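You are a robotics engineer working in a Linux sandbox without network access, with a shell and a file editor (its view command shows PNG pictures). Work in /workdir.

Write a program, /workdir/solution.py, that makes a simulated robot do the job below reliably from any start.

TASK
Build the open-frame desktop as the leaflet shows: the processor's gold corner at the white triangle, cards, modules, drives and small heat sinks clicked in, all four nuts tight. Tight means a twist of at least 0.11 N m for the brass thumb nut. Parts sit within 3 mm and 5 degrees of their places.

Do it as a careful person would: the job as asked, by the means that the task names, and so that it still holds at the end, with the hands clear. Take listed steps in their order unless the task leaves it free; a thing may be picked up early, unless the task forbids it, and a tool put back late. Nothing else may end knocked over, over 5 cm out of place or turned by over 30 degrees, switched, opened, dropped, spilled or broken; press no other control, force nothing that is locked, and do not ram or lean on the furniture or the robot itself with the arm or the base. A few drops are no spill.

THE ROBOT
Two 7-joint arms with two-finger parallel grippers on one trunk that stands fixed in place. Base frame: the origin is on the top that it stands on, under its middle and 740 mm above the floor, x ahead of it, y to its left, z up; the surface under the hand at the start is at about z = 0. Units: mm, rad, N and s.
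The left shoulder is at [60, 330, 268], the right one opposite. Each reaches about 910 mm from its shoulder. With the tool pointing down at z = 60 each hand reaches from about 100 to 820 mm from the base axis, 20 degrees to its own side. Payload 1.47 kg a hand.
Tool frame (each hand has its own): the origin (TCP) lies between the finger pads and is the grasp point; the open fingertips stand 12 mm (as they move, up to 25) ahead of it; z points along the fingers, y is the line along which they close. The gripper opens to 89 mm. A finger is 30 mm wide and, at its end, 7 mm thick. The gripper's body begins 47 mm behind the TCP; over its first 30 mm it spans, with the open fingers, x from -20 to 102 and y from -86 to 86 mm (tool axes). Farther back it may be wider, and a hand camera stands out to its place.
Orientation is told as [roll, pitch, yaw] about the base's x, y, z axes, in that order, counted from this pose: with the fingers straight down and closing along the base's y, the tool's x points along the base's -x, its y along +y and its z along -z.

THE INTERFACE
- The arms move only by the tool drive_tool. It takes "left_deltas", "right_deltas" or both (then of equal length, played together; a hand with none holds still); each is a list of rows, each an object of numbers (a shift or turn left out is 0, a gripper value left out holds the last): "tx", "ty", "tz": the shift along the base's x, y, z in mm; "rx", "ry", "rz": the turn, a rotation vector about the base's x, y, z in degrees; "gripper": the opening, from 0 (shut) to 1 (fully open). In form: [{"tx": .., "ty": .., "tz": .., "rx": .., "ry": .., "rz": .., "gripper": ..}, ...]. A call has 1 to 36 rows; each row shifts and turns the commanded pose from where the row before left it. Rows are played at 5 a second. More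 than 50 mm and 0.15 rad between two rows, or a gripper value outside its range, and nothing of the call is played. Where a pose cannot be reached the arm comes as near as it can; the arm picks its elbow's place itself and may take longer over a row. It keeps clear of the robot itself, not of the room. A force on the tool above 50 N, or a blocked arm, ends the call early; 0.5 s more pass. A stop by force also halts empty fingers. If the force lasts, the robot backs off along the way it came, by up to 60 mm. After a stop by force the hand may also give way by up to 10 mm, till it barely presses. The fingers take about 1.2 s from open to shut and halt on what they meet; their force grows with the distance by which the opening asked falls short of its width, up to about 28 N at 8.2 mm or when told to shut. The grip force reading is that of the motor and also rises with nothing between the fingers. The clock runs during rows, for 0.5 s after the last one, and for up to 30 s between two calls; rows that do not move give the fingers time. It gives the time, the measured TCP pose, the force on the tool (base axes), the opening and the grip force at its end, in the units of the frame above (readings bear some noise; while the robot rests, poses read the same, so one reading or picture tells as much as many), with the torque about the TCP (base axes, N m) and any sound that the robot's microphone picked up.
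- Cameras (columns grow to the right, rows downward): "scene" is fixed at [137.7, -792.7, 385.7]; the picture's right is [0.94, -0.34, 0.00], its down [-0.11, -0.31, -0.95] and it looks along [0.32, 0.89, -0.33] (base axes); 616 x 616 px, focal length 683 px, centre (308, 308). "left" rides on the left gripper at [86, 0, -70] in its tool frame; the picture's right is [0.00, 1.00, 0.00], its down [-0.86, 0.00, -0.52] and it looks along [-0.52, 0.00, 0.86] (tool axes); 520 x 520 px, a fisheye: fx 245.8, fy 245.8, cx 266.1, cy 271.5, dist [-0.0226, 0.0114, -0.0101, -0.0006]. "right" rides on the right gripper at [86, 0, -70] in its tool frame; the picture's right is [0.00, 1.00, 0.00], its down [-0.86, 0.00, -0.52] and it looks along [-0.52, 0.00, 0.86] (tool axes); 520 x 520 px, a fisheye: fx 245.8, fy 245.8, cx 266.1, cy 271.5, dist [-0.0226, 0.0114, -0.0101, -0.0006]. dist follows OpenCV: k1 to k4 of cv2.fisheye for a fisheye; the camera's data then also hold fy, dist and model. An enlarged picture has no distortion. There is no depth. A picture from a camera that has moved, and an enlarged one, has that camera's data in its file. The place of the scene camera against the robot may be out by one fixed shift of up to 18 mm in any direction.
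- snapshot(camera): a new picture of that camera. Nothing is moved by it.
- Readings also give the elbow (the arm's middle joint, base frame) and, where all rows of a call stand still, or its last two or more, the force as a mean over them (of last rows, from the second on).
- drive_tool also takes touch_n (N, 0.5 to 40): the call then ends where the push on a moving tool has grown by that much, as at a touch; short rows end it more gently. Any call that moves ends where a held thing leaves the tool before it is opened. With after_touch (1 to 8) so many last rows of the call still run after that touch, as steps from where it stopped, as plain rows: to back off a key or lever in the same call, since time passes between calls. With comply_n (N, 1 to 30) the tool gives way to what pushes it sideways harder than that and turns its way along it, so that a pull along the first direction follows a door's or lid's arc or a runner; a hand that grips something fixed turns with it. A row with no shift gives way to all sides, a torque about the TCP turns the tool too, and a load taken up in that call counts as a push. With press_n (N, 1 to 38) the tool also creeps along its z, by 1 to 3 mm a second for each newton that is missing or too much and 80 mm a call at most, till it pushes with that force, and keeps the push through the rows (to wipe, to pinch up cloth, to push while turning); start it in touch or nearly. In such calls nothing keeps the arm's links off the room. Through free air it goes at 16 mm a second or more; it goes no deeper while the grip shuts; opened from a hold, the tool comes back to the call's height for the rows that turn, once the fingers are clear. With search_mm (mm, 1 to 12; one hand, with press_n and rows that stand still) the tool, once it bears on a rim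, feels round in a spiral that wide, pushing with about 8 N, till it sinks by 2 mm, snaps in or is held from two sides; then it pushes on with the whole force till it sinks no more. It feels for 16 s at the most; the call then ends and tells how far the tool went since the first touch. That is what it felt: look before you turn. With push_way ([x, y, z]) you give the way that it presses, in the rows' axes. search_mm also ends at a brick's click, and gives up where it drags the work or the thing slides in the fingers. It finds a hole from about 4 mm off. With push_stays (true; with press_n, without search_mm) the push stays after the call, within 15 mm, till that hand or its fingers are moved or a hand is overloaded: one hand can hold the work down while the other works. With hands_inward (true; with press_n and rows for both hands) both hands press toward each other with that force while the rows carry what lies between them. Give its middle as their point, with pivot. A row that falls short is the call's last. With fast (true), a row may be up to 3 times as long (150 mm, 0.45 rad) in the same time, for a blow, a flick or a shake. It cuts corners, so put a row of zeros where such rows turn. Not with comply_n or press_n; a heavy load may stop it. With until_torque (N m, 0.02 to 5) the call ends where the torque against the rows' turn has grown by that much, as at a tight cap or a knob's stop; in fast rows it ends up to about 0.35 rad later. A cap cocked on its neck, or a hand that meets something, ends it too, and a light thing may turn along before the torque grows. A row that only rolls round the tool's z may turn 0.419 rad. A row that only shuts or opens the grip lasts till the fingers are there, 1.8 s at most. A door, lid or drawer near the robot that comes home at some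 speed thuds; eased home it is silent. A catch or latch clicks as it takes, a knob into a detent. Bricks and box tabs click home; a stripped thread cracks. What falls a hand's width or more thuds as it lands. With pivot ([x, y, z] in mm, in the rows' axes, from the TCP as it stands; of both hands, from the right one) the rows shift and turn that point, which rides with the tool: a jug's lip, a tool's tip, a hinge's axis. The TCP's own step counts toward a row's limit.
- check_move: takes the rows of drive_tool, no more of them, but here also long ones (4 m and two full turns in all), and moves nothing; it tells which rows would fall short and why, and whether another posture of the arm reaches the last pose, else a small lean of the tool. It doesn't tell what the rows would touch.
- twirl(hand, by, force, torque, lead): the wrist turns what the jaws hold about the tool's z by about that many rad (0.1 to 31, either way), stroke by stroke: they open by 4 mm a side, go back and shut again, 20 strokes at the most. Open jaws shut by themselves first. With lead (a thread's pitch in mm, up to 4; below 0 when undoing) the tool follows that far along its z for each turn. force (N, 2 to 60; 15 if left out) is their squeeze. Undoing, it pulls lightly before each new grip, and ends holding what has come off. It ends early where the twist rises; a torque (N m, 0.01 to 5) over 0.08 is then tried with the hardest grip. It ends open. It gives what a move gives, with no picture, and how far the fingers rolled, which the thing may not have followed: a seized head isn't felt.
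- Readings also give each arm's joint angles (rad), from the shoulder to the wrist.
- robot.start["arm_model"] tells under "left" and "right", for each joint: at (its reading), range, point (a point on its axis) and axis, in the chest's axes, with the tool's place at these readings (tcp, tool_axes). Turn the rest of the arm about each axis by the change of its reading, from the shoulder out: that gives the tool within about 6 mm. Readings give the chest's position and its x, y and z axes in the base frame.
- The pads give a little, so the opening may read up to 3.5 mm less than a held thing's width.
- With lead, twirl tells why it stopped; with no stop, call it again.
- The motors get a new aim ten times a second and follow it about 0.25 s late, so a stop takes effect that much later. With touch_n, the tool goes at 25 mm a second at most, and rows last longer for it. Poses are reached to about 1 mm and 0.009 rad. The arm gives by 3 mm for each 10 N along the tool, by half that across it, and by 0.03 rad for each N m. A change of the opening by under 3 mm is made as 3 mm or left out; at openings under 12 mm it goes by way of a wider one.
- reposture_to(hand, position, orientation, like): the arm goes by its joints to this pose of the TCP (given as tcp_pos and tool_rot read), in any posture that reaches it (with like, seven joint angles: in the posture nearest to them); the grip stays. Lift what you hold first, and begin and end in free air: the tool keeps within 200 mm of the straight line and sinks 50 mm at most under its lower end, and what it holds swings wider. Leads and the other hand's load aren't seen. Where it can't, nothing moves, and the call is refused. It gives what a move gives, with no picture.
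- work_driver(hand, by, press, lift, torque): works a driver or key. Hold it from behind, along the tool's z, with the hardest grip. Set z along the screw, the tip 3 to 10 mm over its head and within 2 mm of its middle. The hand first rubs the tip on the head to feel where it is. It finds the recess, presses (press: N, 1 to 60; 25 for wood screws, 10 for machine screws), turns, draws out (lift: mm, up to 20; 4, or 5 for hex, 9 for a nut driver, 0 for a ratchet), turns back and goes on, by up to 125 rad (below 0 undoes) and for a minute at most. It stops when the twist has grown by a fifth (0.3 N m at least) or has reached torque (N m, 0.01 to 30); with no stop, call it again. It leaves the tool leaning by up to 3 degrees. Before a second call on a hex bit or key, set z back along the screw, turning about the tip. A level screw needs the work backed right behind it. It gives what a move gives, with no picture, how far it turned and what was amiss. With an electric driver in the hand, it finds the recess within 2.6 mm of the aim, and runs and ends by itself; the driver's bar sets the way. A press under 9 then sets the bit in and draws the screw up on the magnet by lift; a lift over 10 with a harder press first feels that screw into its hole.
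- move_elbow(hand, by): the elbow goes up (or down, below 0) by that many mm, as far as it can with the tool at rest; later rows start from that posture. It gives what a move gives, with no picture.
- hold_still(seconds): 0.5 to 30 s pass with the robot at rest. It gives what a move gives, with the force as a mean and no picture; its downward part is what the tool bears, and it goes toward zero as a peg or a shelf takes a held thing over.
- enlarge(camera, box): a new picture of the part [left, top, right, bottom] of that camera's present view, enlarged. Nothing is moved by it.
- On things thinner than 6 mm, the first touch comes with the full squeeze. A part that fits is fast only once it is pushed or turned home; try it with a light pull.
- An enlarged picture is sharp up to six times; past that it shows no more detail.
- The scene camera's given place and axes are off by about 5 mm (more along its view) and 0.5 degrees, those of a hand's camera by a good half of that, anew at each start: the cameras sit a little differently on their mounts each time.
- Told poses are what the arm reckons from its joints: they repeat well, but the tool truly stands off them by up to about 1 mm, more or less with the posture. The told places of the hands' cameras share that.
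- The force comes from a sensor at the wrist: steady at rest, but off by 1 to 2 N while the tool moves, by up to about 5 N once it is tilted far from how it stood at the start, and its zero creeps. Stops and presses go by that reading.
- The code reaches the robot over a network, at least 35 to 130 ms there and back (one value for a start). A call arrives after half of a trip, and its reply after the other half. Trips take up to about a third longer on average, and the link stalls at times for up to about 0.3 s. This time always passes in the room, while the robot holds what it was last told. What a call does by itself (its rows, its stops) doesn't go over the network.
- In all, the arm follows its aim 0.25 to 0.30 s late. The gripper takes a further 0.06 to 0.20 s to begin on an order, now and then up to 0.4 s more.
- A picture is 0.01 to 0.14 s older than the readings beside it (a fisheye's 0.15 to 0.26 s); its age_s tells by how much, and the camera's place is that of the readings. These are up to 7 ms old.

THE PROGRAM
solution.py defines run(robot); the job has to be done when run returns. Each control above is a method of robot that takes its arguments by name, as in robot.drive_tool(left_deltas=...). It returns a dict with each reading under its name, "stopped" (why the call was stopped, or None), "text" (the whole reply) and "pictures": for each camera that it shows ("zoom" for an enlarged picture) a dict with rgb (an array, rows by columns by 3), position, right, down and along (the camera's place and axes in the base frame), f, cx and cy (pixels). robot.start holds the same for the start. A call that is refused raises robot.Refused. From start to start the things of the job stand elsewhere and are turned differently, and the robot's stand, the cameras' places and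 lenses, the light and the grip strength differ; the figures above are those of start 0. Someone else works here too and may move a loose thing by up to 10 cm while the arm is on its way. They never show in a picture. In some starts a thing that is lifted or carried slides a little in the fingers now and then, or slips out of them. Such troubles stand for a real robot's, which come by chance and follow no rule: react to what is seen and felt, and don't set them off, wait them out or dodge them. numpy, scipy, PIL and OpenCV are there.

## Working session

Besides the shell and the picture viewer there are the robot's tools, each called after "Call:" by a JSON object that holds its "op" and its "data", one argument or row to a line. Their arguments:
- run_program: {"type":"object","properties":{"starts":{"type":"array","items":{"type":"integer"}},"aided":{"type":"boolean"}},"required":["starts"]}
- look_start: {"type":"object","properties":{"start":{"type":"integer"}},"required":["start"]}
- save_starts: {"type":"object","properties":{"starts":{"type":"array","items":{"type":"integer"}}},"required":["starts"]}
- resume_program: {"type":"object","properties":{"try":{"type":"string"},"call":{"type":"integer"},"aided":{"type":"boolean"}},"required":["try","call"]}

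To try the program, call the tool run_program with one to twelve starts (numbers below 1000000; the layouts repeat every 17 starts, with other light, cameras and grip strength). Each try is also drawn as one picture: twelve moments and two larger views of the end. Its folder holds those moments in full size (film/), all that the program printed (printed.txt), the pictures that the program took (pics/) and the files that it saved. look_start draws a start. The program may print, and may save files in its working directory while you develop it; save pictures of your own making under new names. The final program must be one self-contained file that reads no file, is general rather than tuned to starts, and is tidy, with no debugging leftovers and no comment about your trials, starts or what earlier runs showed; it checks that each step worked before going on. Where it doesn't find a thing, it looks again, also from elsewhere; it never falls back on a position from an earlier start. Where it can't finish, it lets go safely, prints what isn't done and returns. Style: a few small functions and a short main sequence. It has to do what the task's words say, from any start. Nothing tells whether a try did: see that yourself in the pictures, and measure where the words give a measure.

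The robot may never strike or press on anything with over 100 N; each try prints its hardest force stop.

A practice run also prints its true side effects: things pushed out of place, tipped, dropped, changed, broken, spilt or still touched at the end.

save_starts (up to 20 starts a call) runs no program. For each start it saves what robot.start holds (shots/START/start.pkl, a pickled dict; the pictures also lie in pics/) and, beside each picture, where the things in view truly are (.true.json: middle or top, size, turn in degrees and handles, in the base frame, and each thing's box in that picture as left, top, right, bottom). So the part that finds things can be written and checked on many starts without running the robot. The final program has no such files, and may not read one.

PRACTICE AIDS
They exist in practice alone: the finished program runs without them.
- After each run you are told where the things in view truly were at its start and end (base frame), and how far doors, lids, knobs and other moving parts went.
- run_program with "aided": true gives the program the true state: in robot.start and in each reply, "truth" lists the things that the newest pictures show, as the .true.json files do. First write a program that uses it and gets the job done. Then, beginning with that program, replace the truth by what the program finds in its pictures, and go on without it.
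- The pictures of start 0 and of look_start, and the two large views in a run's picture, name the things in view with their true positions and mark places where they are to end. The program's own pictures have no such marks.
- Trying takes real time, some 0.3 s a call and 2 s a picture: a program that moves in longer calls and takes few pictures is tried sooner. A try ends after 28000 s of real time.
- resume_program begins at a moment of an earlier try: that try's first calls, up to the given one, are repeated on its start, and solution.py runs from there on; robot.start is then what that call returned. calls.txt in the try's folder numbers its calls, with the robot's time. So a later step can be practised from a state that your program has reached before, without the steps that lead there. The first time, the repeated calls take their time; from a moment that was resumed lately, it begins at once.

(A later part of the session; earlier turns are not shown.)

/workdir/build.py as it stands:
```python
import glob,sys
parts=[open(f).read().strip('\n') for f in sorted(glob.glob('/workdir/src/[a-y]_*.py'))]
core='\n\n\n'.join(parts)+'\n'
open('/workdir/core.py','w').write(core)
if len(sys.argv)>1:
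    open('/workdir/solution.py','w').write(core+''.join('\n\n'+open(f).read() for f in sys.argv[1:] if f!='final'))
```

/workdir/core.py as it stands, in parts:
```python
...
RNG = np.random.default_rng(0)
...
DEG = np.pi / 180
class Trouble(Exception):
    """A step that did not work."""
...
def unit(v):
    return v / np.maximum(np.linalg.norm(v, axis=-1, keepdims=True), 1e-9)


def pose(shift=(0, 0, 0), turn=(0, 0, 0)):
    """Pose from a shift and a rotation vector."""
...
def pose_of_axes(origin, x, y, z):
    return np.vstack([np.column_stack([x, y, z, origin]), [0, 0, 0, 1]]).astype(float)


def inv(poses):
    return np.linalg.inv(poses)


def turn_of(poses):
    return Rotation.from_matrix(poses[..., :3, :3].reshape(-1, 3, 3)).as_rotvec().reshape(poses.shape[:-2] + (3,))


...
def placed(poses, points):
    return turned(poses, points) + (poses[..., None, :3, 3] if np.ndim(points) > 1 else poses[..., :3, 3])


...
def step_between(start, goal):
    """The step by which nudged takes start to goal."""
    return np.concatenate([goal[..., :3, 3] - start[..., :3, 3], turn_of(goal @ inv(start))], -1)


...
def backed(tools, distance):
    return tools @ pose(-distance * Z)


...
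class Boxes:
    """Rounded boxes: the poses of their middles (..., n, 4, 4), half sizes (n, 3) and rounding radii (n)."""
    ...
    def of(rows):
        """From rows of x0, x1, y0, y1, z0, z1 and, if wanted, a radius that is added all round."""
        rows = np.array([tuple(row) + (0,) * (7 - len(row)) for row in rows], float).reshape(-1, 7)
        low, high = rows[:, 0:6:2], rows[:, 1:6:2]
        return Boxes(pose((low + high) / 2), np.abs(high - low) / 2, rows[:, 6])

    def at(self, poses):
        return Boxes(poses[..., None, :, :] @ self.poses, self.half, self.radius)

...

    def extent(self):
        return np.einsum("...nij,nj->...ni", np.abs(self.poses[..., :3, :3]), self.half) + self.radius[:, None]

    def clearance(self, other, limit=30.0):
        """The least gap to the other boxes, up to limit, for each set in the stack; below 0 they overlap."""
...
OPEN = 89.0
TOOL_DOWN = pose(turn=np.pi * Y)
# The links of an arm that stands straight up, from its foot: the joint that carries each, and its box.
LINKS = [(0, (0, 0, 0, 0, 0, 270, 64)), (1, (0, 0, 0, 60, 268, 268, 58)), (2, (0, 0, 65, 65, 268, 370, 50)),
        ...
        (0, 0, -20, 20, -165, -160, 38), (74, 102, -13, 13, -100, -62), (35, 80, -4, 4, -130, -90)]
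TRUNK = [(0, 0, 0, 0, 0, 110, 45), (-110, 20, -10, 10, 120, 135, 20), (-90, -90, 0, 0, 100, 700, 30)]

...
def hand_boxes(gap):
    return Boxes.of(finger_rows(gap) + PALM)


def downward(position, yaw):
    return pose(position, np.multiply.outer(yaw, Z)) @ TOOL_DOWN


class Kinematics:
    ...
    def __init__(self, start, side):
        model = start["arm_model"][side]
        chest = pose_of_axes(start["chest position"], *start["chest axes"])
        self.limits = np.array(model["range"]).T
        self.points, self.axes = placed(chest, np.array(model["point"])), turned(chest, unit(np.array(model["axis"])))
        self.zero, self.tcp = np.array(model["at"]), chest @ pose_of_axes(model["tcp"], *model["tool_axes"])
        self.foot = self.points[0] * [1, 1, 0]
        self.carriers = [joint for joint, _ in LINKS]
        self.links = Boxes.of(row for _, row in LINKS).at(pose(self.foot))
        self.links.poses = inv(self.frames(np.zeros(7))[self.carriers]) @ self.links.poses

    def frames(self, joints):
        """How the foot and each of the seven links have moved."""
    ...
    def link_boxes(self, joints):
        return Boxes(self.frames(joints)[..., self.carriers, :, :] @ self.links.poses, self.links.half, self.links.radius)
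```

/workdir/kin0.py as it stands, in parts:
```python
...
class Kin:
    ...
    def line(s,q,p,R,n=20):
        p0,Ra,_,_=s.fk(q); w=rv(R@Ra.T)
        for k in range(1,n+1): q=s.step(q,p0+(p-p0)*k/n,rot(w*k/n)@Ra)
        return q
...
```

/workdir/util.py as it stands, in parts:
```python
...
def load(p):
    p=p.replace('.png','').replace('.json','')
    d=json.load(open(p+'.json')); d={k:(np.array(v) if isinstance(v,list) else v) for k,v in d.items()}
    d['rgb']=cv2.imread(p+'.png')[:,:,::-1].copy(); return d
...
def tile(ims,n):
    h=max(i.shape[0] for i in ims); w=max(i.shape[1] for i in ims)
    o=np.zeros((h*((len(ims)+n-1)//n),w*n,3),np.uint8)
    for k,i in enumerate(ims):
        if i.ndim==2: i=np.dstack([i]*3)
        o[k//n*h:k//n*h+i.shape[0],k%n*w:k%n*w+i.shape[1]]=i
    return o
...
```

View /workdir/v/a.png

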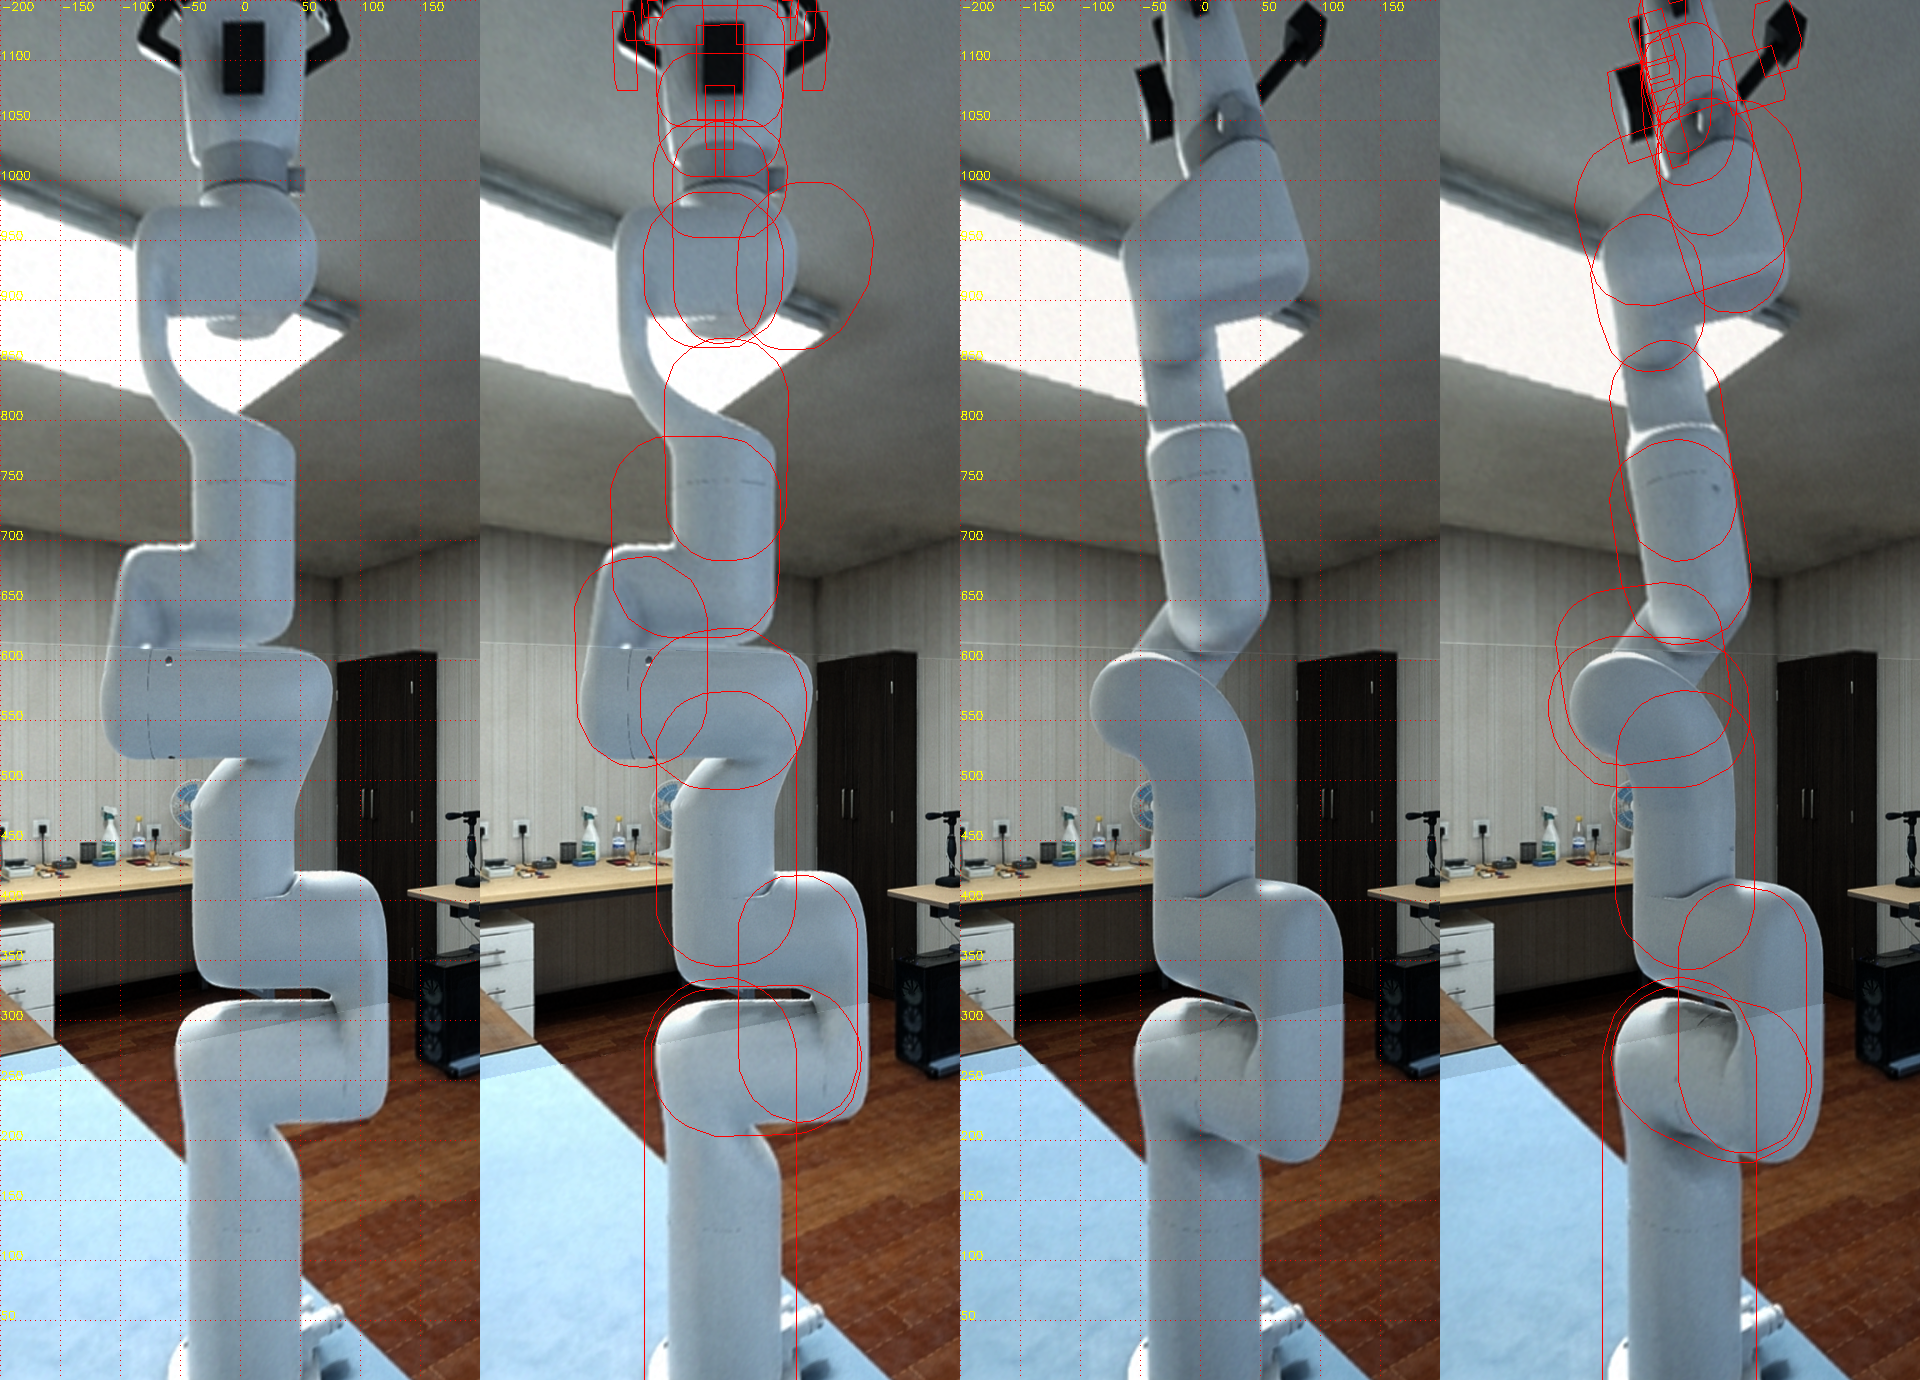

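```bash
cd /workdir; python3 - <<'E'
s=open('src/d_arm.py').read()
a=s.index('# The links of an arm'); b=s.index('PALM =')
s=s[:a]+'''# The right arm's links when it stands straight up, from its foot: the joint that carries each, and its box.
LINKS = [(0, (0, 0, 0, 0, -50, 270, 50)), (0, (-20, 20, -20, 20, -35, -30, 44)), (1, (-15, 15, -15, 85, 253, 283, 38)),
         (2, (-20, 20, 85, 95, 243, 392, 28)), (2, (-10, 10, -10, 85, 355, 390, 32)), (3, (0, 0, 0, 10, 400, 520, 44)),
         (3, (25, 70, -85, 45, 540, 578, 32)), (4, (-40, 45, -85, -80, 575, 665, 32)),
         (4, (-37, -13, -80, 12, 645, 665, 32)), (4, (-25, -25, 0, 0, 660, 770, 44)),
         (5, (-43, -7, -65, -50, 815, 922, 24)), (6, (-110, -13, -35, 33, 892, 915, 30)),
         (6, (-101, -101, 0, 0, 895, 985, 41)), (6, (-70, -70, 0, 0, 930, 940, 40))]
'''+s[b:]
s=s.replace("TRUNK = [(0, 0, 0, 0, 0, 110, 45), (-110, 20, -10, 10, 120, 135, 20), (-90, -90, 0, 0, 100, 700, 30)]",
"TRUNK = [(0, 0, 0, 0, 0, 80, 48), (-110, 35, -15, 15, 110, 135, 15), (-70, -70, 0, 0, 100, 700, 30)]")
s=s.replace("""        self.links = Boxes.of(row for _, row in LINKS).at(pose(self.foot))
""","""        self.links = Boxes.of(row for _, row in LINKS)
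        self.links.poses[:, 1, 3] *= self.axes[0, 2].round()
        self.links = self.links.at(pose(self.foot))
""")
s+='''
    def solve(self, tools, joints, swivel=None, rounds=25):
        """Joint angles for the tool poses, from a first guess, and whether they reach them."""
        joints = np.array(np.broadcast_to(joints, tools.shape[:-2] + (7,)))
        weights = np.r_[np.full(3, 1 / 300), 1, 1, 1]
        for turn in range(rounds + 1):
            frames = self.frames(joints)
            tool = frames[..., 7, :, :] @ self.tcp
            error = step_between(tool, tools) * weights
            if turn == rounds:
                break
            axes = np.einsum("...nij,nj->...ni", frames[..., :7, :3, :3], self.axes)
            points = np.einsum("...nij,nj->...ni", frames[..., :7, :3, :3], self.points) + frames[..., :7, :3, 3]
            rates = np.concatenate([np.cross(axes, tool[..., None, :3, 3] - points), axes], -1) * weights
            inverse = rates @ inv(np.swapaxes(rates, -1, -2) @ rates + 2e-4 * np.eye(6))
            wish = np.zeros_like(joints)
            if swivel is not None and turn < rounds - 4:
                wish[..., 2] = 0.7 * (swivel - joints[..., 2])
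            step = wish + (inverse @ (error[..., None] - np.swapaxes(rates, -1, -2) @ wish[..., None]))[..., 0]
            joints = joints + step / np.maximum(1, np.abs(step[..., :6]).max(-1, keepdims=True) / 0.5)
            joints[..., :6] = np.clip(joints[..., :6], self.limits[0, :6] + 0.06, self.limits[1, :6] - 0.06)
        if swivel is not None:
            joints[..., 6] = (joints[..., 6] + np.pi) % (2 * np.pi) - np.pi
        inside = (np.abs(joints[..., 6]) < self.limits[1, 6] - 0.1) & (joints[..., 3] > 0.4)
        return joints, inside & (np.abs(error).max(-1) < 1e-3)

    def guess(self, tools, swivel, twist):
        """A first guess of the joint angles, with the elbow up."""
        wrist = backed(tools, 240)[..., :3, 3] - self.foot
        bearing = np.arctan2(wrist[..., 1], wrist[..., 0]) * self.axes[0, 2]
        joints = np.tile([0, 0, swivel, 1.9, twist, 1.2, 0], bearing.shape + (1,))
        joints[..., 0] = bearing - swivel
        joints[..., 6] = turn_of(inv(self.tool(joints)) @ tools)[..., 2] * (self.axes[6] @ self.tcp[:3, 2]).round()
        return joints
'''
open('src/d_arm.py','w').write(s)
E
cat > src/c_vision.py <<'E'
# ---------------------------------------------------------------- pictures

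CAMERA_IN_TOOL = pose((86, 0, -70), -31.1 * DEG * Y) @ pose(turn=np.pi / 2 * Z)


class View:
    """A picture with the pose of its camera."""

    def __init__(self, picture, mount=None):
        self.rgb, self.mount = picture["rgb"], np.eye(4) if mount is None else mount
        self.lens = {key: picture[key] for key in ("f", "cx", "cy", "dist") if key in picture}
        told = pose_of_axes(*(picture[key] for key in ("position", "right", "down", "along")))
        self.told = pose(told[:3, 3], turn_of(told))

    @property
    def camera(self):
        return self.told @ self.mount

    def pixels(self, points):
        return pixels_of(self.lens, placed(inv(self.camera), points))

    def colours_at(self, points):
        pixels = self.pixels(points).astype(np.float32)
        return cv2.remap(self.rgb, pixels[..., 0], pixels[..., 1], cv2.INTER_LINEAR).astype(float)


def pixels_of(lens, points):
    """Where points, given in a camera's axes, show in its picture."""
    if "dist" in lens:
        off_axis = np.linalg.norm(points[..., :2], axis=-1, keepdims=True)
        angle = np.arctan2(off_axis, points[..., 2:])
        flat = unit(points[..., :2]) * angle * np.polyval(np.r_[lens["dist"][::-1], 1], angle ** 2)
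    else:
        flat = points[..., :2] / np.maximum(points[..., 2:], 1e-3)
    return flat * lens["f"] + [lens["cx"] - 0.5, lens["cy"] - 0.5]
E
cat > src/e_robot.py <<'E'
POSTURES = [(0, 0), (0.6, 0), (-0.6, 0), (0, 1.5), (0, -1.5), (1.1, 0), (-1.1, 0)]  # elbow swivel, wrist twist
NO_BOXES = Boxes.of([])


class Arm(Kinematics):
    """One arm: its readings, its hand camera and its moves."""

    def __init__(self, robot, side, bench):
        super().__init__(robot.start, side)
        self.robot, self.side, self.bench = robot, side, bench
        self.lens = View(robot.start["pictures"][side]).lens
        self.mount = np.eye(4)  # the camera's true pose in its told one
        self.load = NO_BOXES  # what the hand carries, in its axes
        self.other = None
        self.read(robot.start)
        self.aim = self.here

    def read(self, reply):
        self.reply = reply
        self.joints, self.gap = np.array(reply[self.side + "_joint angles"]), reply[self.side + "_finger_gap"]
        turn = Rotation.from_euler("xyz", reply[self.side + "_tool_rot"]).as_rotvec()
        self.here = pose(reply[self.side + "_tcp_pos"], turn) @ TOOL_DOWN
        self.force = np.array(reply[self.side + "_contact_force"])

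    def call(self, control, **arguments):
        try:
            reply = getattr(self.robot, control)(**arguments)
        except self.robot.Refused as refusal:
            raise Trouble(f"{control} was refused: {refusal}") from None
        self.read(reply)
        self.other.read(reply)
        if reply["stopped"]:
            self.aim = self.here
        return reply

    def boxes(self):
        return self.link_boxes(self.joints) + (hand_boxes(self.gap) + self.load).at(self.here)

    def room_for(self, joints, hand, scene):
        """The clearance of the arm, and of a hand on it, from the scene and from the arm itself."""
        links, hand = self.link_boxes(joints), hand.at(self.tool(joints))
        upper, fore = links[:5], links[10:]
        return np.minimum.reduce([links[2:].clearance(scene) - 8, hand.clearance(scene),
                                  (hand + fore).clearance(upper) - 8, hand.clearance(links[5:10]) - 8])

    def postures(self, tools, hand, scene, margin):
        """For each tool pose the first posture that reaches it with room to spare, and whether there is one."""
        joints, found = np.zeros((len(tools), 7)), np.zeros(len(tools), bool)
        for swivel, twist in POSTURES:
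            left = np.flatnonzero(~found)
            if len(left):
                joints[left], reached = self.solve(tools[left], self.guess(tools[left], swivel, twist), swivel)
                left = left[reached]
            if len(left):
                found[left] = self.room_for(joints[left], hand, scene) >= margin
        return joints, found

    def route(self, goal, scene):
        """Postures by way of which the arm gets to the goal without touching anything."""
        hand = hand_boxes(self.gap) + self.load
        ends = np.array([self.joints, goal])
        margin = min(20, self.room_for(ends, hand, scene).min() - 1.5)

        def free(a, b):
            steps = np.linspace(a, b, 2 + int(np.abs(b - a).max() / 0.04))
            return self.room_for(steps, hand, scene).min() >= margin

        def detours(end, spread):
            shifts = np.array([(0, 0, 0), (0, 0, 50), (0, 0, 110), (0, 0, 190)] * 3, float)
            shifts[4:] += RNG.normal(0, spread, (8, 3))
            vias, reached = self.solve(pose(shifts) @ self.tool(end), end, rounds=10)
            return [end] + [via for via in vias[1:][reached[1:]] if free(end, via)]

        if free(*ends):
            return [goal]
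        for spread in (40, 80, 120, 120):
            pairs = itertools.product(detours(ends[0], spread), detours(ends[1], spread))
            for a, b in sorted(pairs, key=lambda vias: np.abs(np.diff([ends[0], *vias, goal], axis=0)).sum())[1:50]:
                if free(a, b):
                    return [via for via in (a, b) if np.abs(via - ends).max(1).min() > 1e-6] + [goal]
        raise Trouble(f"no free way for the {self.side} arm")

    def travel(self, goal, scene):
        if np.abs(goal - self.joints).max() < 0.004:
            return
        for joints in self.route(goal, scene):
            tool = self.tool(joints)
            turn = Rotation.from_matrix((tool @ inv(TOOL_DOWN))[:3, :3]).as_euler("xyz")
            reply = self.call("reposture_to", hand=self.side, position=tool[:3, 3].tolist(),
                              orientation=turn.tolist(), like=joints.tolist())
            if reply["stopped"]:
                raise Trouble(reply["stopped"])
            self.aim = tool

    def drive(self, rows, **options):
        return self.call("drive_tool", **{self.side + "_deltas": rows}, **options)

    def slide(self, goal, speed=150, **options):
        """Takes the tool along a straight line."""
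        step = step_between(self.aim, goal)
        count = int(np.clip(np.ceil(max(np.linalg.norm(step[:3]) * 5 / speed, np.linalg.norm(step[3:]) / 0.12)), 1, 36))
        row = dict(zip(("tx", "ty", "tz", "rx", "ry", "rz"), (np.r_[step[:3], step[3:] / DEG] / count).tolist()))
        self.aim = goal
        return self.drive([row] * count, **options)

    def open_to(self, gap):
        return self.drive([{"gripper": float(np.clip(gap / OPEN, 0, 1))}])

    def look_at(self, points):
        """An enlarged picture that holds the points."""
        pixels = pixels_of(self.lens, placed(inv(self.here @ CAMERA_IN_TOOL @ self.mount), points))
        middle, half = (pixels.max(0) + pixels.min(0)) / 2, np.clip(np.ptp(pixels, axis=0).max() / 2, 42, 170)
        box = np.r_[middle - half, middle + half].clip(20, 500)
        return View(self.robot.enlarge(camera=self.side, box=box.tolist())["pictures"]["zoom"], self.mount)

    def settle(self):
        self.call("hold_still", seconds=0.5)

    def viewpoint(self, target, distance, scene, unlike=(), heading=None):
        """A posture from which the camera sees the target from above, if possible from a new side."""
        count = 160
        lean, bearing = 40 * DEG * RNG.random(count), 2 * np.pi * RNG.random(count)
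        sights = pose(turn=lean[:, None] * np.c_[np.cos(bearing), np.sin(bearing), np.zeros(count)])
        yaw = 2 * np.pi * RNG.random(count) if heading is None else heading + RNG.normal(0, 0.2, count)
        cameras = pose(target) @ sights @ backed(downward(np.zeros(3), yaw), distance) @ pose(turn=np.pi / 2 * Z)
        tools = cameras @ pose(turn=-16 * DEG * X) @ inv(CAMERA_IN_TOOL)
        joints, found = self.postures(tools, hand_boxes(self.gap) + self.load, scene, 20)
        ray = Boxes.of([(0, 0, 0, 0, 60, distance - 70, 12)]).at(cameras)
        found &= np.minimum(ray.clearance(scene), ray.clearance(self.link_boxes(joints)) - 15) > 0
        cost = 2 * lean + 0.3 * np.abs(joints - self.joints).max(1) + np.abs(joints[:, 2]) / 2
        for view in unlike:
            cost += 4 * np.maximum(0, 0.55 - np.arccos(unit(target - view.camera[:3, 3]) @ cameras[:, :3, 2].T * 0.9999))
        if not found.any():
            raise Trouble(f"the {self.side} camera has no view of {np.round(target)}")
        return joints[np.argmin(np.where(found, cost, np.inf))]
E
python3 - <<'E'
s=open('/workdir/src/a_geometry.py').read()
s=s.replace('''    def extent(self):''','''    def __getitem__(self, which):
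        return Boxes(self.poses[..., which, :, :], self.half[which], self.radius[which])

    def extent(self):''')
open('/workdir/src/a_geometry.py','w').write(s)
E
python3 build.py; cat > t.py <<'E'
from core import *
from util import *
import pickle,time
np.set_printoptions(precision=3,suppress=True,linewidth=200)
class R: pass
for s in range(17):
    S=pickle.load(open(f'shots/{s}/start.pkl','rb')); R.start=S
    v=View(S['pictures']['left'])
    xs,ys=np.meshgrid(np.arange(350,680,5.),np.arange(420,800,1.),indexing='ij'); c=v.colours_at(np.stack([xs,ys,0*xs],-1))+5
    b=np.log(c[...,2]/c[...,0]); prof=np.percentile(b,70,axis=0); d=prof[:-6]-prof[6:]
    k=np.argmax(d); 
    ys2,xs2=np.meshgrid(np.arange(ys[0,k]-100,ys[0,k]-10,3.),np.arange(600,850,1.),indexing='ij'); c=v.colours_at(np.stack([xs2,ys2,0*xs2],-1))+5
    b=np.log(c[...,2]/c[...,0]); p2=np.percentile(b,70,axis=0); d2=p2[:-8]-p2[8:]
    print(s,ys[0,k]+3,d.max().round(2),xs2[0,d2.argmax()]+4,d2.max().round(2), prof[[20,-5]])
A=Arm(R,'left',None); print(step_between(A.here@CAMERA_IN_TOOL,v.camera), step_between(A.here,A.tool(A.joints)))
t=time.time(); q=A.viewpoint(np.array([400,500,0.]),370,Boxes.of([(-100,900,595,700,0,1000)])); print(q,time.time()-t)
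t=time.time(); print(A.route(q,Boxes.of([(-100,900,595,700,0,1000)])),time.time()-t)
E
python3 t.py
```

```text
0 589.0 0.2 731.0 0.12 [0.522 0.06 ]
1 692.0 0.25 740.0 0.23 [0.535 0.044]
2 581.0 0.23 719.0 0.12 [0.503 0.038]
3 541.0 0.23 694.0 0.09 [0.508 0.059]
4 586.0 0.19 734.0 0.13 [0.573 0.116]
5 685.0 0.26 731.0 0.23 [0.543 0.031]
6 590.0 0.24 713.0 0.1 [ 0.37  -0.073]
7 594.0 0.22 691.0 0.26 [ 0.436 -0.027]
8 706.0 0.22 691.0 0.11 [0.551 0.124]
9 592.0 0.19 730.0 0.08 [0.325 0.072]
10 539.0 0.2 736.0 0.25 [0.494 0.051]
11 641.0 0.29 689.0 0.32 [0.523 0.019]
12 590.0 0.19 742.0 0.09 [0.531 0.077]
13 591.0 0.19 746.0 0.25 [0.47  0.007]
14 537.0 0.23 698.0 0.28 [0.463 0.   ]
15 587.0 0.23 731.0 0.14 [ 0.352 -0.084]
16 593.0 0.24 648.0 0.07 [0.505 0.07 ]
[-0.6   -0.258 -0.3    0.001 -0.     0.   ] [-0.242 -0.442  0.111  0.001 -0.     0.   ]
[-0.27   0.45   0.     1.329 -0.132  1.81  -2.92 ] 0.22046732902526855
[array([-0.27 ,  0.45 ,  0.   ,  1.329, -0.132,  1.81 , -2.92 ])] 0.002470254898071289
```

```bash
cd /workdir; df -h . | tail -1; cat > exp.py <<'E'
import pickle,time
def run(robot):
    t0=time.time()
    L,R=Arm(robot,'left',None),Arm(robot,'right',None); L.other,R.other=R,L
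    v=View(robot.start['pictures']['left'])
    xs,ys=np.meshgrid(np.arange(350,680,5.),np.arange(420,800,1.),indexing='ij'); c=v.colours_at(np.stack([xs,ys,0*xs],-1))+5
    prof=np.percentile(np.log(c[...,2]/c[...,0]),70,axis=0); wall=ys[0,np.argmax(prof[:-6]-prof[6:])]+3
    room=Boxes.of([(-400,900,wall-8,wall+300,0,1200),(680,900,-900,900,0,1200),(520,900,-900,900,0,270),(150,900,-900,900,-200,115),(-200,900,-900,900,-200,30)]+TRUNK)
    D=dict(wall=wall,survey=[],cal=[],close={},truth={})
    def note(tr):
        for t in tr: D['truth'][(t['name'],tuple(t['centre']))]=t
    note(robot.start['truth'])
    def park(a):
        a.travel(np.array([0 if a is L else -0.5,-1,0,2.5,0,1.64,a.joints[6]]),room+a.other.boxes())
    def shot(a,target,dist,half,**k):
        sc=room+a.other.boxes()
        q=a.viewpoint(np.array(target,float)+[0,0,0],dist,room[np.r_[0,1,5,6,7]]+Boxes.of([(560,900,-900,900,0,100),(620,900,-900,900,0,200)])+a.other.boxes(),**k)
        a.travel(q,sc); a.settle(); dq=np.abs(a.joints-q).max()
        if dq>.03: print('dq',np.round(q,2),np.round(a.joints-q,2))
        pts=np.array(target)+half*np.array([[1,0,0],[-1,0,0],[0,1,0],[0,-1,0],[.7,.7,0],[.7,-.7,0],[-.7,.7,0],[-.7,-.7,0]])
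        pixels = pixels_of(a.lens, placed(inv(a.here @ CAMERA_IN_TOOL), pts))
        middle, h = (pixels.max(0) + pixels.min(0)) / 2, np.clip(np.ptp(pixels, axis=0).max() / 2, 42, 170)
        r=robot.enlarge(camera=a.side, box=np.r_[middle - h, middle + h].clip(20, 500).tolist()); note(r['truth'])
        w=View(r['pictures']['zoom']); return w,(a.side,r['pictures']['zoom'],a.joints.copy(),a.here.copy())
    fr=[t for t in robot.start['truth'] if t['name']=='computer frame'][0]; F=pose([*fr['centre'][:2],20],fr['yaw']*DEG*Z); mid=placed(F,np.array([-45.,0,0]))
    for a in (L,R):
        park(a.other)
        tg=[(480,wall-110),(270,wall-110),(450,wall-330),(200,130)] if a is L else [(450,30),(480,-250),(300,-300),(170,-170),(250,-30)]
        for t in tg:
            try: D['survey'].append(shot(a,[*t,0],400,175)[1])
            except Trouble as e: print(t,e)
        b=np.arctan2(*(mid-a.foot)[1::-1])
        for h in (50,135,225,310):
            try: D['cal'].append(shot(a,mid,280,135,heading=b+h*DEG)[1])
            except Trouble as e: print('cal',e)
        for k,t in list(D['truth'].items()):
            if t['name']=='computer frame' or 'orange' in t['name'] or 'teal' in t['name'] or (t['centre'][1]>100)!=(a is L): continue
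            seen=[]
            for i in range(2):
                try:
                    w,rec=shot(a,t['centre'],270,max(t['size'])*.6+15,unlike=seen); seen.append(w); D['close'].setdefault(k,[]).append(rec)
                except Trouble as e: print(k,e)
    pickle.dump(D,open('log.pkl','wb')); print('real',time.time()-t0)
E
python3 build.py exp.py
```

```text
/dev/vda        252G  1.6G   80G   2% /
```

Call:
{"op": "run_program", "data": {
  "starts": [0,10],
  "aided": true
}}

```text
start 0: the program ran to its end; ended at 164 s after 139 calls; force stops 0; side effects: none; picture: runs/009_start0/film.png
truly, at the start (base frame, mm): computer frame middle [381.0, 117.0, 40.0], turned -89.0 degrees; processor middle [445.0, -188.0, 20.0], turned -96.0 degrees; processor cooler middle [129.0, 39.0, 13.0], turned -136.0 degrees; cooler fan middle [125.0, -197.0, 8.0], turned -49.0 degrees; network card middle [368.0, 556.0, 11.0], turned 95.0 degrees; graphics card middle [343.0, 457.0, 44.0], turned -90.0 degrees; memory stick middle [345.0, 409.0, 26.0], turned -90.0 degrees; memory stick middle [345.0, 365.0, 26.0], turned -90.0 degrees; teal disk drive middle [516.0, -328.0, 61.0], turned -96.0 degrees; orange disk drive middle [472.0, -323.0, 61.0], turned -96.0 degrees; purple disk drive middle [427.0, -319.0, 61.0], turned -96.0 degrees; power module middle [561.0, -247.0, 11.0], turned -26.0 degrees; flash module middle [519.0, -205.0, 30.0], turned -96.0 degrees; coin cell middle [522.0, -161.0, 18.0], turned -96.0 degrees; chipset heat sink middle [302.0, -256.0, 7.0], turned -180.0 degrees; regulator heat sink middle [346.0, -322.0, 8.0], turned -111.0 degrees
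truly, at the end (base frame, mm): computer frame middle [381.0, 117.0, 40.0], turned -89.0 degrees; processor middle [445.0, -188.0, 20.0], turned -96.0 degrees; processor cooler middle [129.0, 39.0, 13.0], turned -136.0 degrees; cooler fan middle [125.0, -197.0, 8.0], turned -49.0 degrees; network card middle [368.0, 556.0, 11.0], turned 95.0 degrees; graphics card middle [343.0, 457.0, 44.0], turned -90.0 degrees; memory stick middle [345.0, 409.0, 26.0], turned -90.0 degrees; memory stick middle [345.0, 365.0, 26.0], turned -90.0 degrees; teal disk drive middle [516.0, -328.0, 61.0], turned -96.0 degrees; orange disk drive middle [472.0, -323.0, 61.0], turned -96.0 degrees; purple disk drive middle [427.0, -319.0, 61.0], turned -96.0 degrees; power module middle [561.0, -247.0, 11.0], turned -26.0 degrees; flash module middle [519.0, -205.0, 30.0], turned -96.0 degrees; coin cell middle [522.0, -161.0, 18.0], turned -96.0 degrees; chipset heat sink middle [302.0, -256.0, 7.0], turned -180.0 degrees; regulator heat sink middle [346.0, -322.0, 8.0], turned -111.0 degrees
dq [-0.1  -0.04  0.    1.84 -0.19  1.44 -2.93] [ 0.05 -0.   -0.05 -0.    0.   -0.    0.  ]
dq [-0.02  0.05 -0.    1.73  0.16  1.57 -2.45] [ 0.17  0.   -0.17 -0.01  0.01  0.   -0.01]
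dq [ 0.24 -0.06  0.    2.14  0.19  1.26 -2.46] [ 0.03  0.   -0.03 -0.   -0.    0.    0.  ]
dq [ 0.15  0.02  0.    2.39 -0.72  1.25  1.59] [-0.03 -0.    0.03  0.    0.   -0.   -0.  ]
dq [ 0.51  0.18 -0.    1.6   0.26  1.4  -1.73] [-0.1  -0.    0.12  0.   -0.02 -0.    0.01]
dq [-0.31 -0.66 -0.    2.37  0.21  1.57 -2.14] [ 0.04 -0.   -0.03  0.   -0.02 -0.01  0.02]
dq [ 1.1   0.26 -0.    1.77 -0.14  1.02  1.87] [-0.07  0.    0.07 -0.   -0.02  0.    0.01]
dq [ 1.19  0.22 -0.    1.87 -0.31  0.97  1.33] [-0.07  0.    0.08 -0.   -0.02  0.    0.01]
dq [ 0.95  0.1   0.    2.03  0.08  0.82 -0.3 ] [-0.14  0.    0.14  0.   -0.01 -0.    0.01]
dq [ 0.79  0.47  0.    1.47  0.27  1.27 -1.98] [-0.03 -0.    0.03 -0.   -0.01 -0.    0.01]
dq [ 0.19  0.14  0.    1.93  0.15  1.28 -2.69] [ 0.03  0.   -0.03 -0.    0.    0.   -0.  ]
dq [ 1.08 -0.2   0.    2.36  0.28  1.08 -2.02] [-0.03  0.    0.03 -0.    0.01  0.01 -0.01]
dq [ 0.81 -0.02  0.    2.31  0.07  1.51 -1.99] [-0.04  0.    0.05 -0.   -0.    0.   -0.  ]
dq [-0.51  0.1  -0.    2.45  1.19  1.02 -2.38] [ 0.03  0.   -0.04 -0.01 -0.    0.01  0.01]
dq [ 0.02  0.01  0.    2.1   0.3   1.06 -1.74] [-0.22  0.    0.22 -0.    0.    0.   -0.  ]
dq [ 0.12 -0.    0.    2.16  0.32  0.96 -1.58] [-0.04  0.    0.04 -0.   -0.    0.    0.  ]
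dq [-0.08 -0.13 -0.    2.44  0.78  0.88 -0.81] [ 0.06  0.   -0.06 -0.   -0.01 -0.01  0.01]
dq [-0.78 -0.49 -0.    2.73  0.53  1.24 -1.06] [ 0.04 -0.   -0.03  0.   -0.01 -0.01  0.01]
real 131.7733416557312

start 10: the program ran to its end; ended at 155 s after 143 calls; force stops 0; side effects: none; picture: runs/009_start10/film.png
truly, at the start (base frame, mm): computer frame middle [299.0, 92.0, 40.0], turned -3.0 degrees; processor middle [426.0, -243.0, 20.0], turned -87.0 degrees; processor cooler middle [338.0, -158.0, 13.0], turned -78.0 degrees; cooler fan middle [470.0, -130.0, 8.0], turned -90.0 degrees; network card middle [428.0, 446.0, 44.0], turned -90.0 degrees; graphics card middle [412.0, 398.0, 44.0], turned -90.0 degrees; memory stick middle [413.0, 351.0, 26.0], turned -90.0 degrees; memory stick middle [414.0, 307.0, 26.0], turned -90.0 degrees; teal disk drive middle [518.0, -370.0, 61.0], turned -87.0 degrees; orange disk drive middle [473.0, -373.0, 61.0], turned -87.0 degrees; purple disk drive middle [428.0, -375.0, 61.0], turned -87.0 degrees; power module middle [499.0, -294.0, 29.0], turned -87.0 degrees; flash module middle [501.0, -249.0, 30.0], turned -87.0 degrees; coin cell middle [498.0, -204.0, 18.0], turned -87.0 degrees; chipset heat sink middle [186.0, -388.0, 7.0], turned -4.0 degrees; regulator heat sink middle [309.0, -336.0, 11.0], turned -63.0 degrees
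truly, at the end (base frame, mm): computer frame middle [299.0, 92.0, 40.0], turned -3.0 degrees; processor middle [426.0, -243.0, 20.0], turned -87.0 degrees; processor cooler middle [338.0, -158.0, 13.0], turned -78.0 degrees; cooler fan middle [470.0, -130.0, 8.0], turned -90.0 degrees; network card middle [428.0, 446.0, 44.0], turned -90.0 degrees; graphics card middle [412.0, 398.0, 44.0], turned -90.0 degrees; memory stick middle [413.0, 351.0, 26.0], turned -90.0 degrees; memory stick middle [414.0, 307.0, 26.0], turned -90.0 degrees; teal disk drive middle [518.0, -370.0, 61.0], turned -87.0 degrees; orange disk drive middle [473.0, -373.0, 61.0], turned -87.0 degrees; purple disk drive middle [428.0, -375.0, 61.0], turned -87.0 degrees; power module middle [499.0, -294.0, 29.0], turned -87.0 degrees; flash module middle [501.0, -249.0, 30.0], turned -87.0 degrees; coin cell middle [498.0, -204.0, 18.0], turned -87.0 degrees; chipset heat sink middle [186.0, -388.0, 7.0], turned -4.0 degrees; regulator heat sink middle [309.0, -336.0, 11.0], turned -63.0 degrees
dq [-0.08 -0.02  0.    1.89 -0.13  1.76 -2.9 ] [ 0.07 -0.01 -0.07  0.   -0.   -0.   -0.  ]
dq [ 0.18  0.1  -0.    1.65  0.1   1.6  -2.71] [-0.07 -0.01  0.07  0.01 -0.   -0.01  0.  ]
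dq [ 0.72 -0.13  0.    2.21  0.11  1.31 -2.77] [-0.07  0.    0.07 -0.    0.01 -0.   -0.01]
dq [ 1.13 -0.29 -0.    2.36 -0.17  1.24  2.44] [-0.06 -0.    0.06  0.    0.02 -0.   -0.01]
dq [ 0.53  0.34 -0.    1.37  0.23  1.55 -2.  ] [-0.03 -0.01  0.04  0.01 -0.01 -0.01  0.01]
dq [-0.06 -0.01 -0.    1.81  0.22  1.47 -2.1 ] [ 0.21 -0.   -0.2   0.   -0.   -0.01  0.  ]
dq [ 0.76 -0.12  0.    1.92  0.18  1.54 -2.4 ] [-0.03  0.    0.03 -0.    0.    0.    0.  ]
dq [ 1.5  -0.08 -0.    2.26 -0.53  0.98 -2.71] [-0.09  0.    0.09 -0.    0.01  0.   -0.  ]
dq [ 1.35 -0.28  0.    2.45 -0.33  0.82  1.04] [-0.05 -0.    0.04  0.    0.01 -0.01 -0.01]
dq [ 0.09  0.01  0.    2.08  0.12  1.24 -2.62] [ 0.12  0.   -0.12 -0.01  0.    0.01 -0.  ]
dq [ 0.3   0.28  0.    1.78  0.14  1.28 -2.45] [-0.04 -0.    0.04  0.   -0.01 -0.    0.01]
dq [ 0.67  0.06 -0.    2.08 -0.33  1.07 -1.88] [-0.14  0.    0.14 -0.   -0.01  0.01  0.01]
dq [-0.35 -0.06  0.    2.05  0.18  1.34 -2.44] [ 0.04 -0.   -0.04  0.   -0.   -0.    0.  ]
dq [-0.19 -0.03  0.    2.14  0.29  1.11 -1.9 ] [ 0.13  0.   -0.13 -0.   -0.01  0.    0.01]
dq [ 0.31 -0.16 -0.    2.29 -0.35  0.98 -1.9 ] [-0.03 -0.    0.03  0.    0.01 -0.   -0.01]
dq [-0.33 -0.01  0.    2.23  0.6   1.16 -1.15] [ 0.06 -0.   -0.06  0.    0.   -0.   -0.  ]
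dq [-0.84 -0.84 -0.    2.8   0.11  1.41 -2.65] [ 0.06 -0.   -0.05  0.   -0.04 -0.    0.04]
real 127.22512936592102
```

```bash
cd /workdir; sed -i '/if dq>.03/d' exp.py; python3 build.py exp.py; mkdir -p data; for s in 0 10; do mv runs/009_start$s/log.pkl data/s$s.pkl; done
```

```text
(no output)
```

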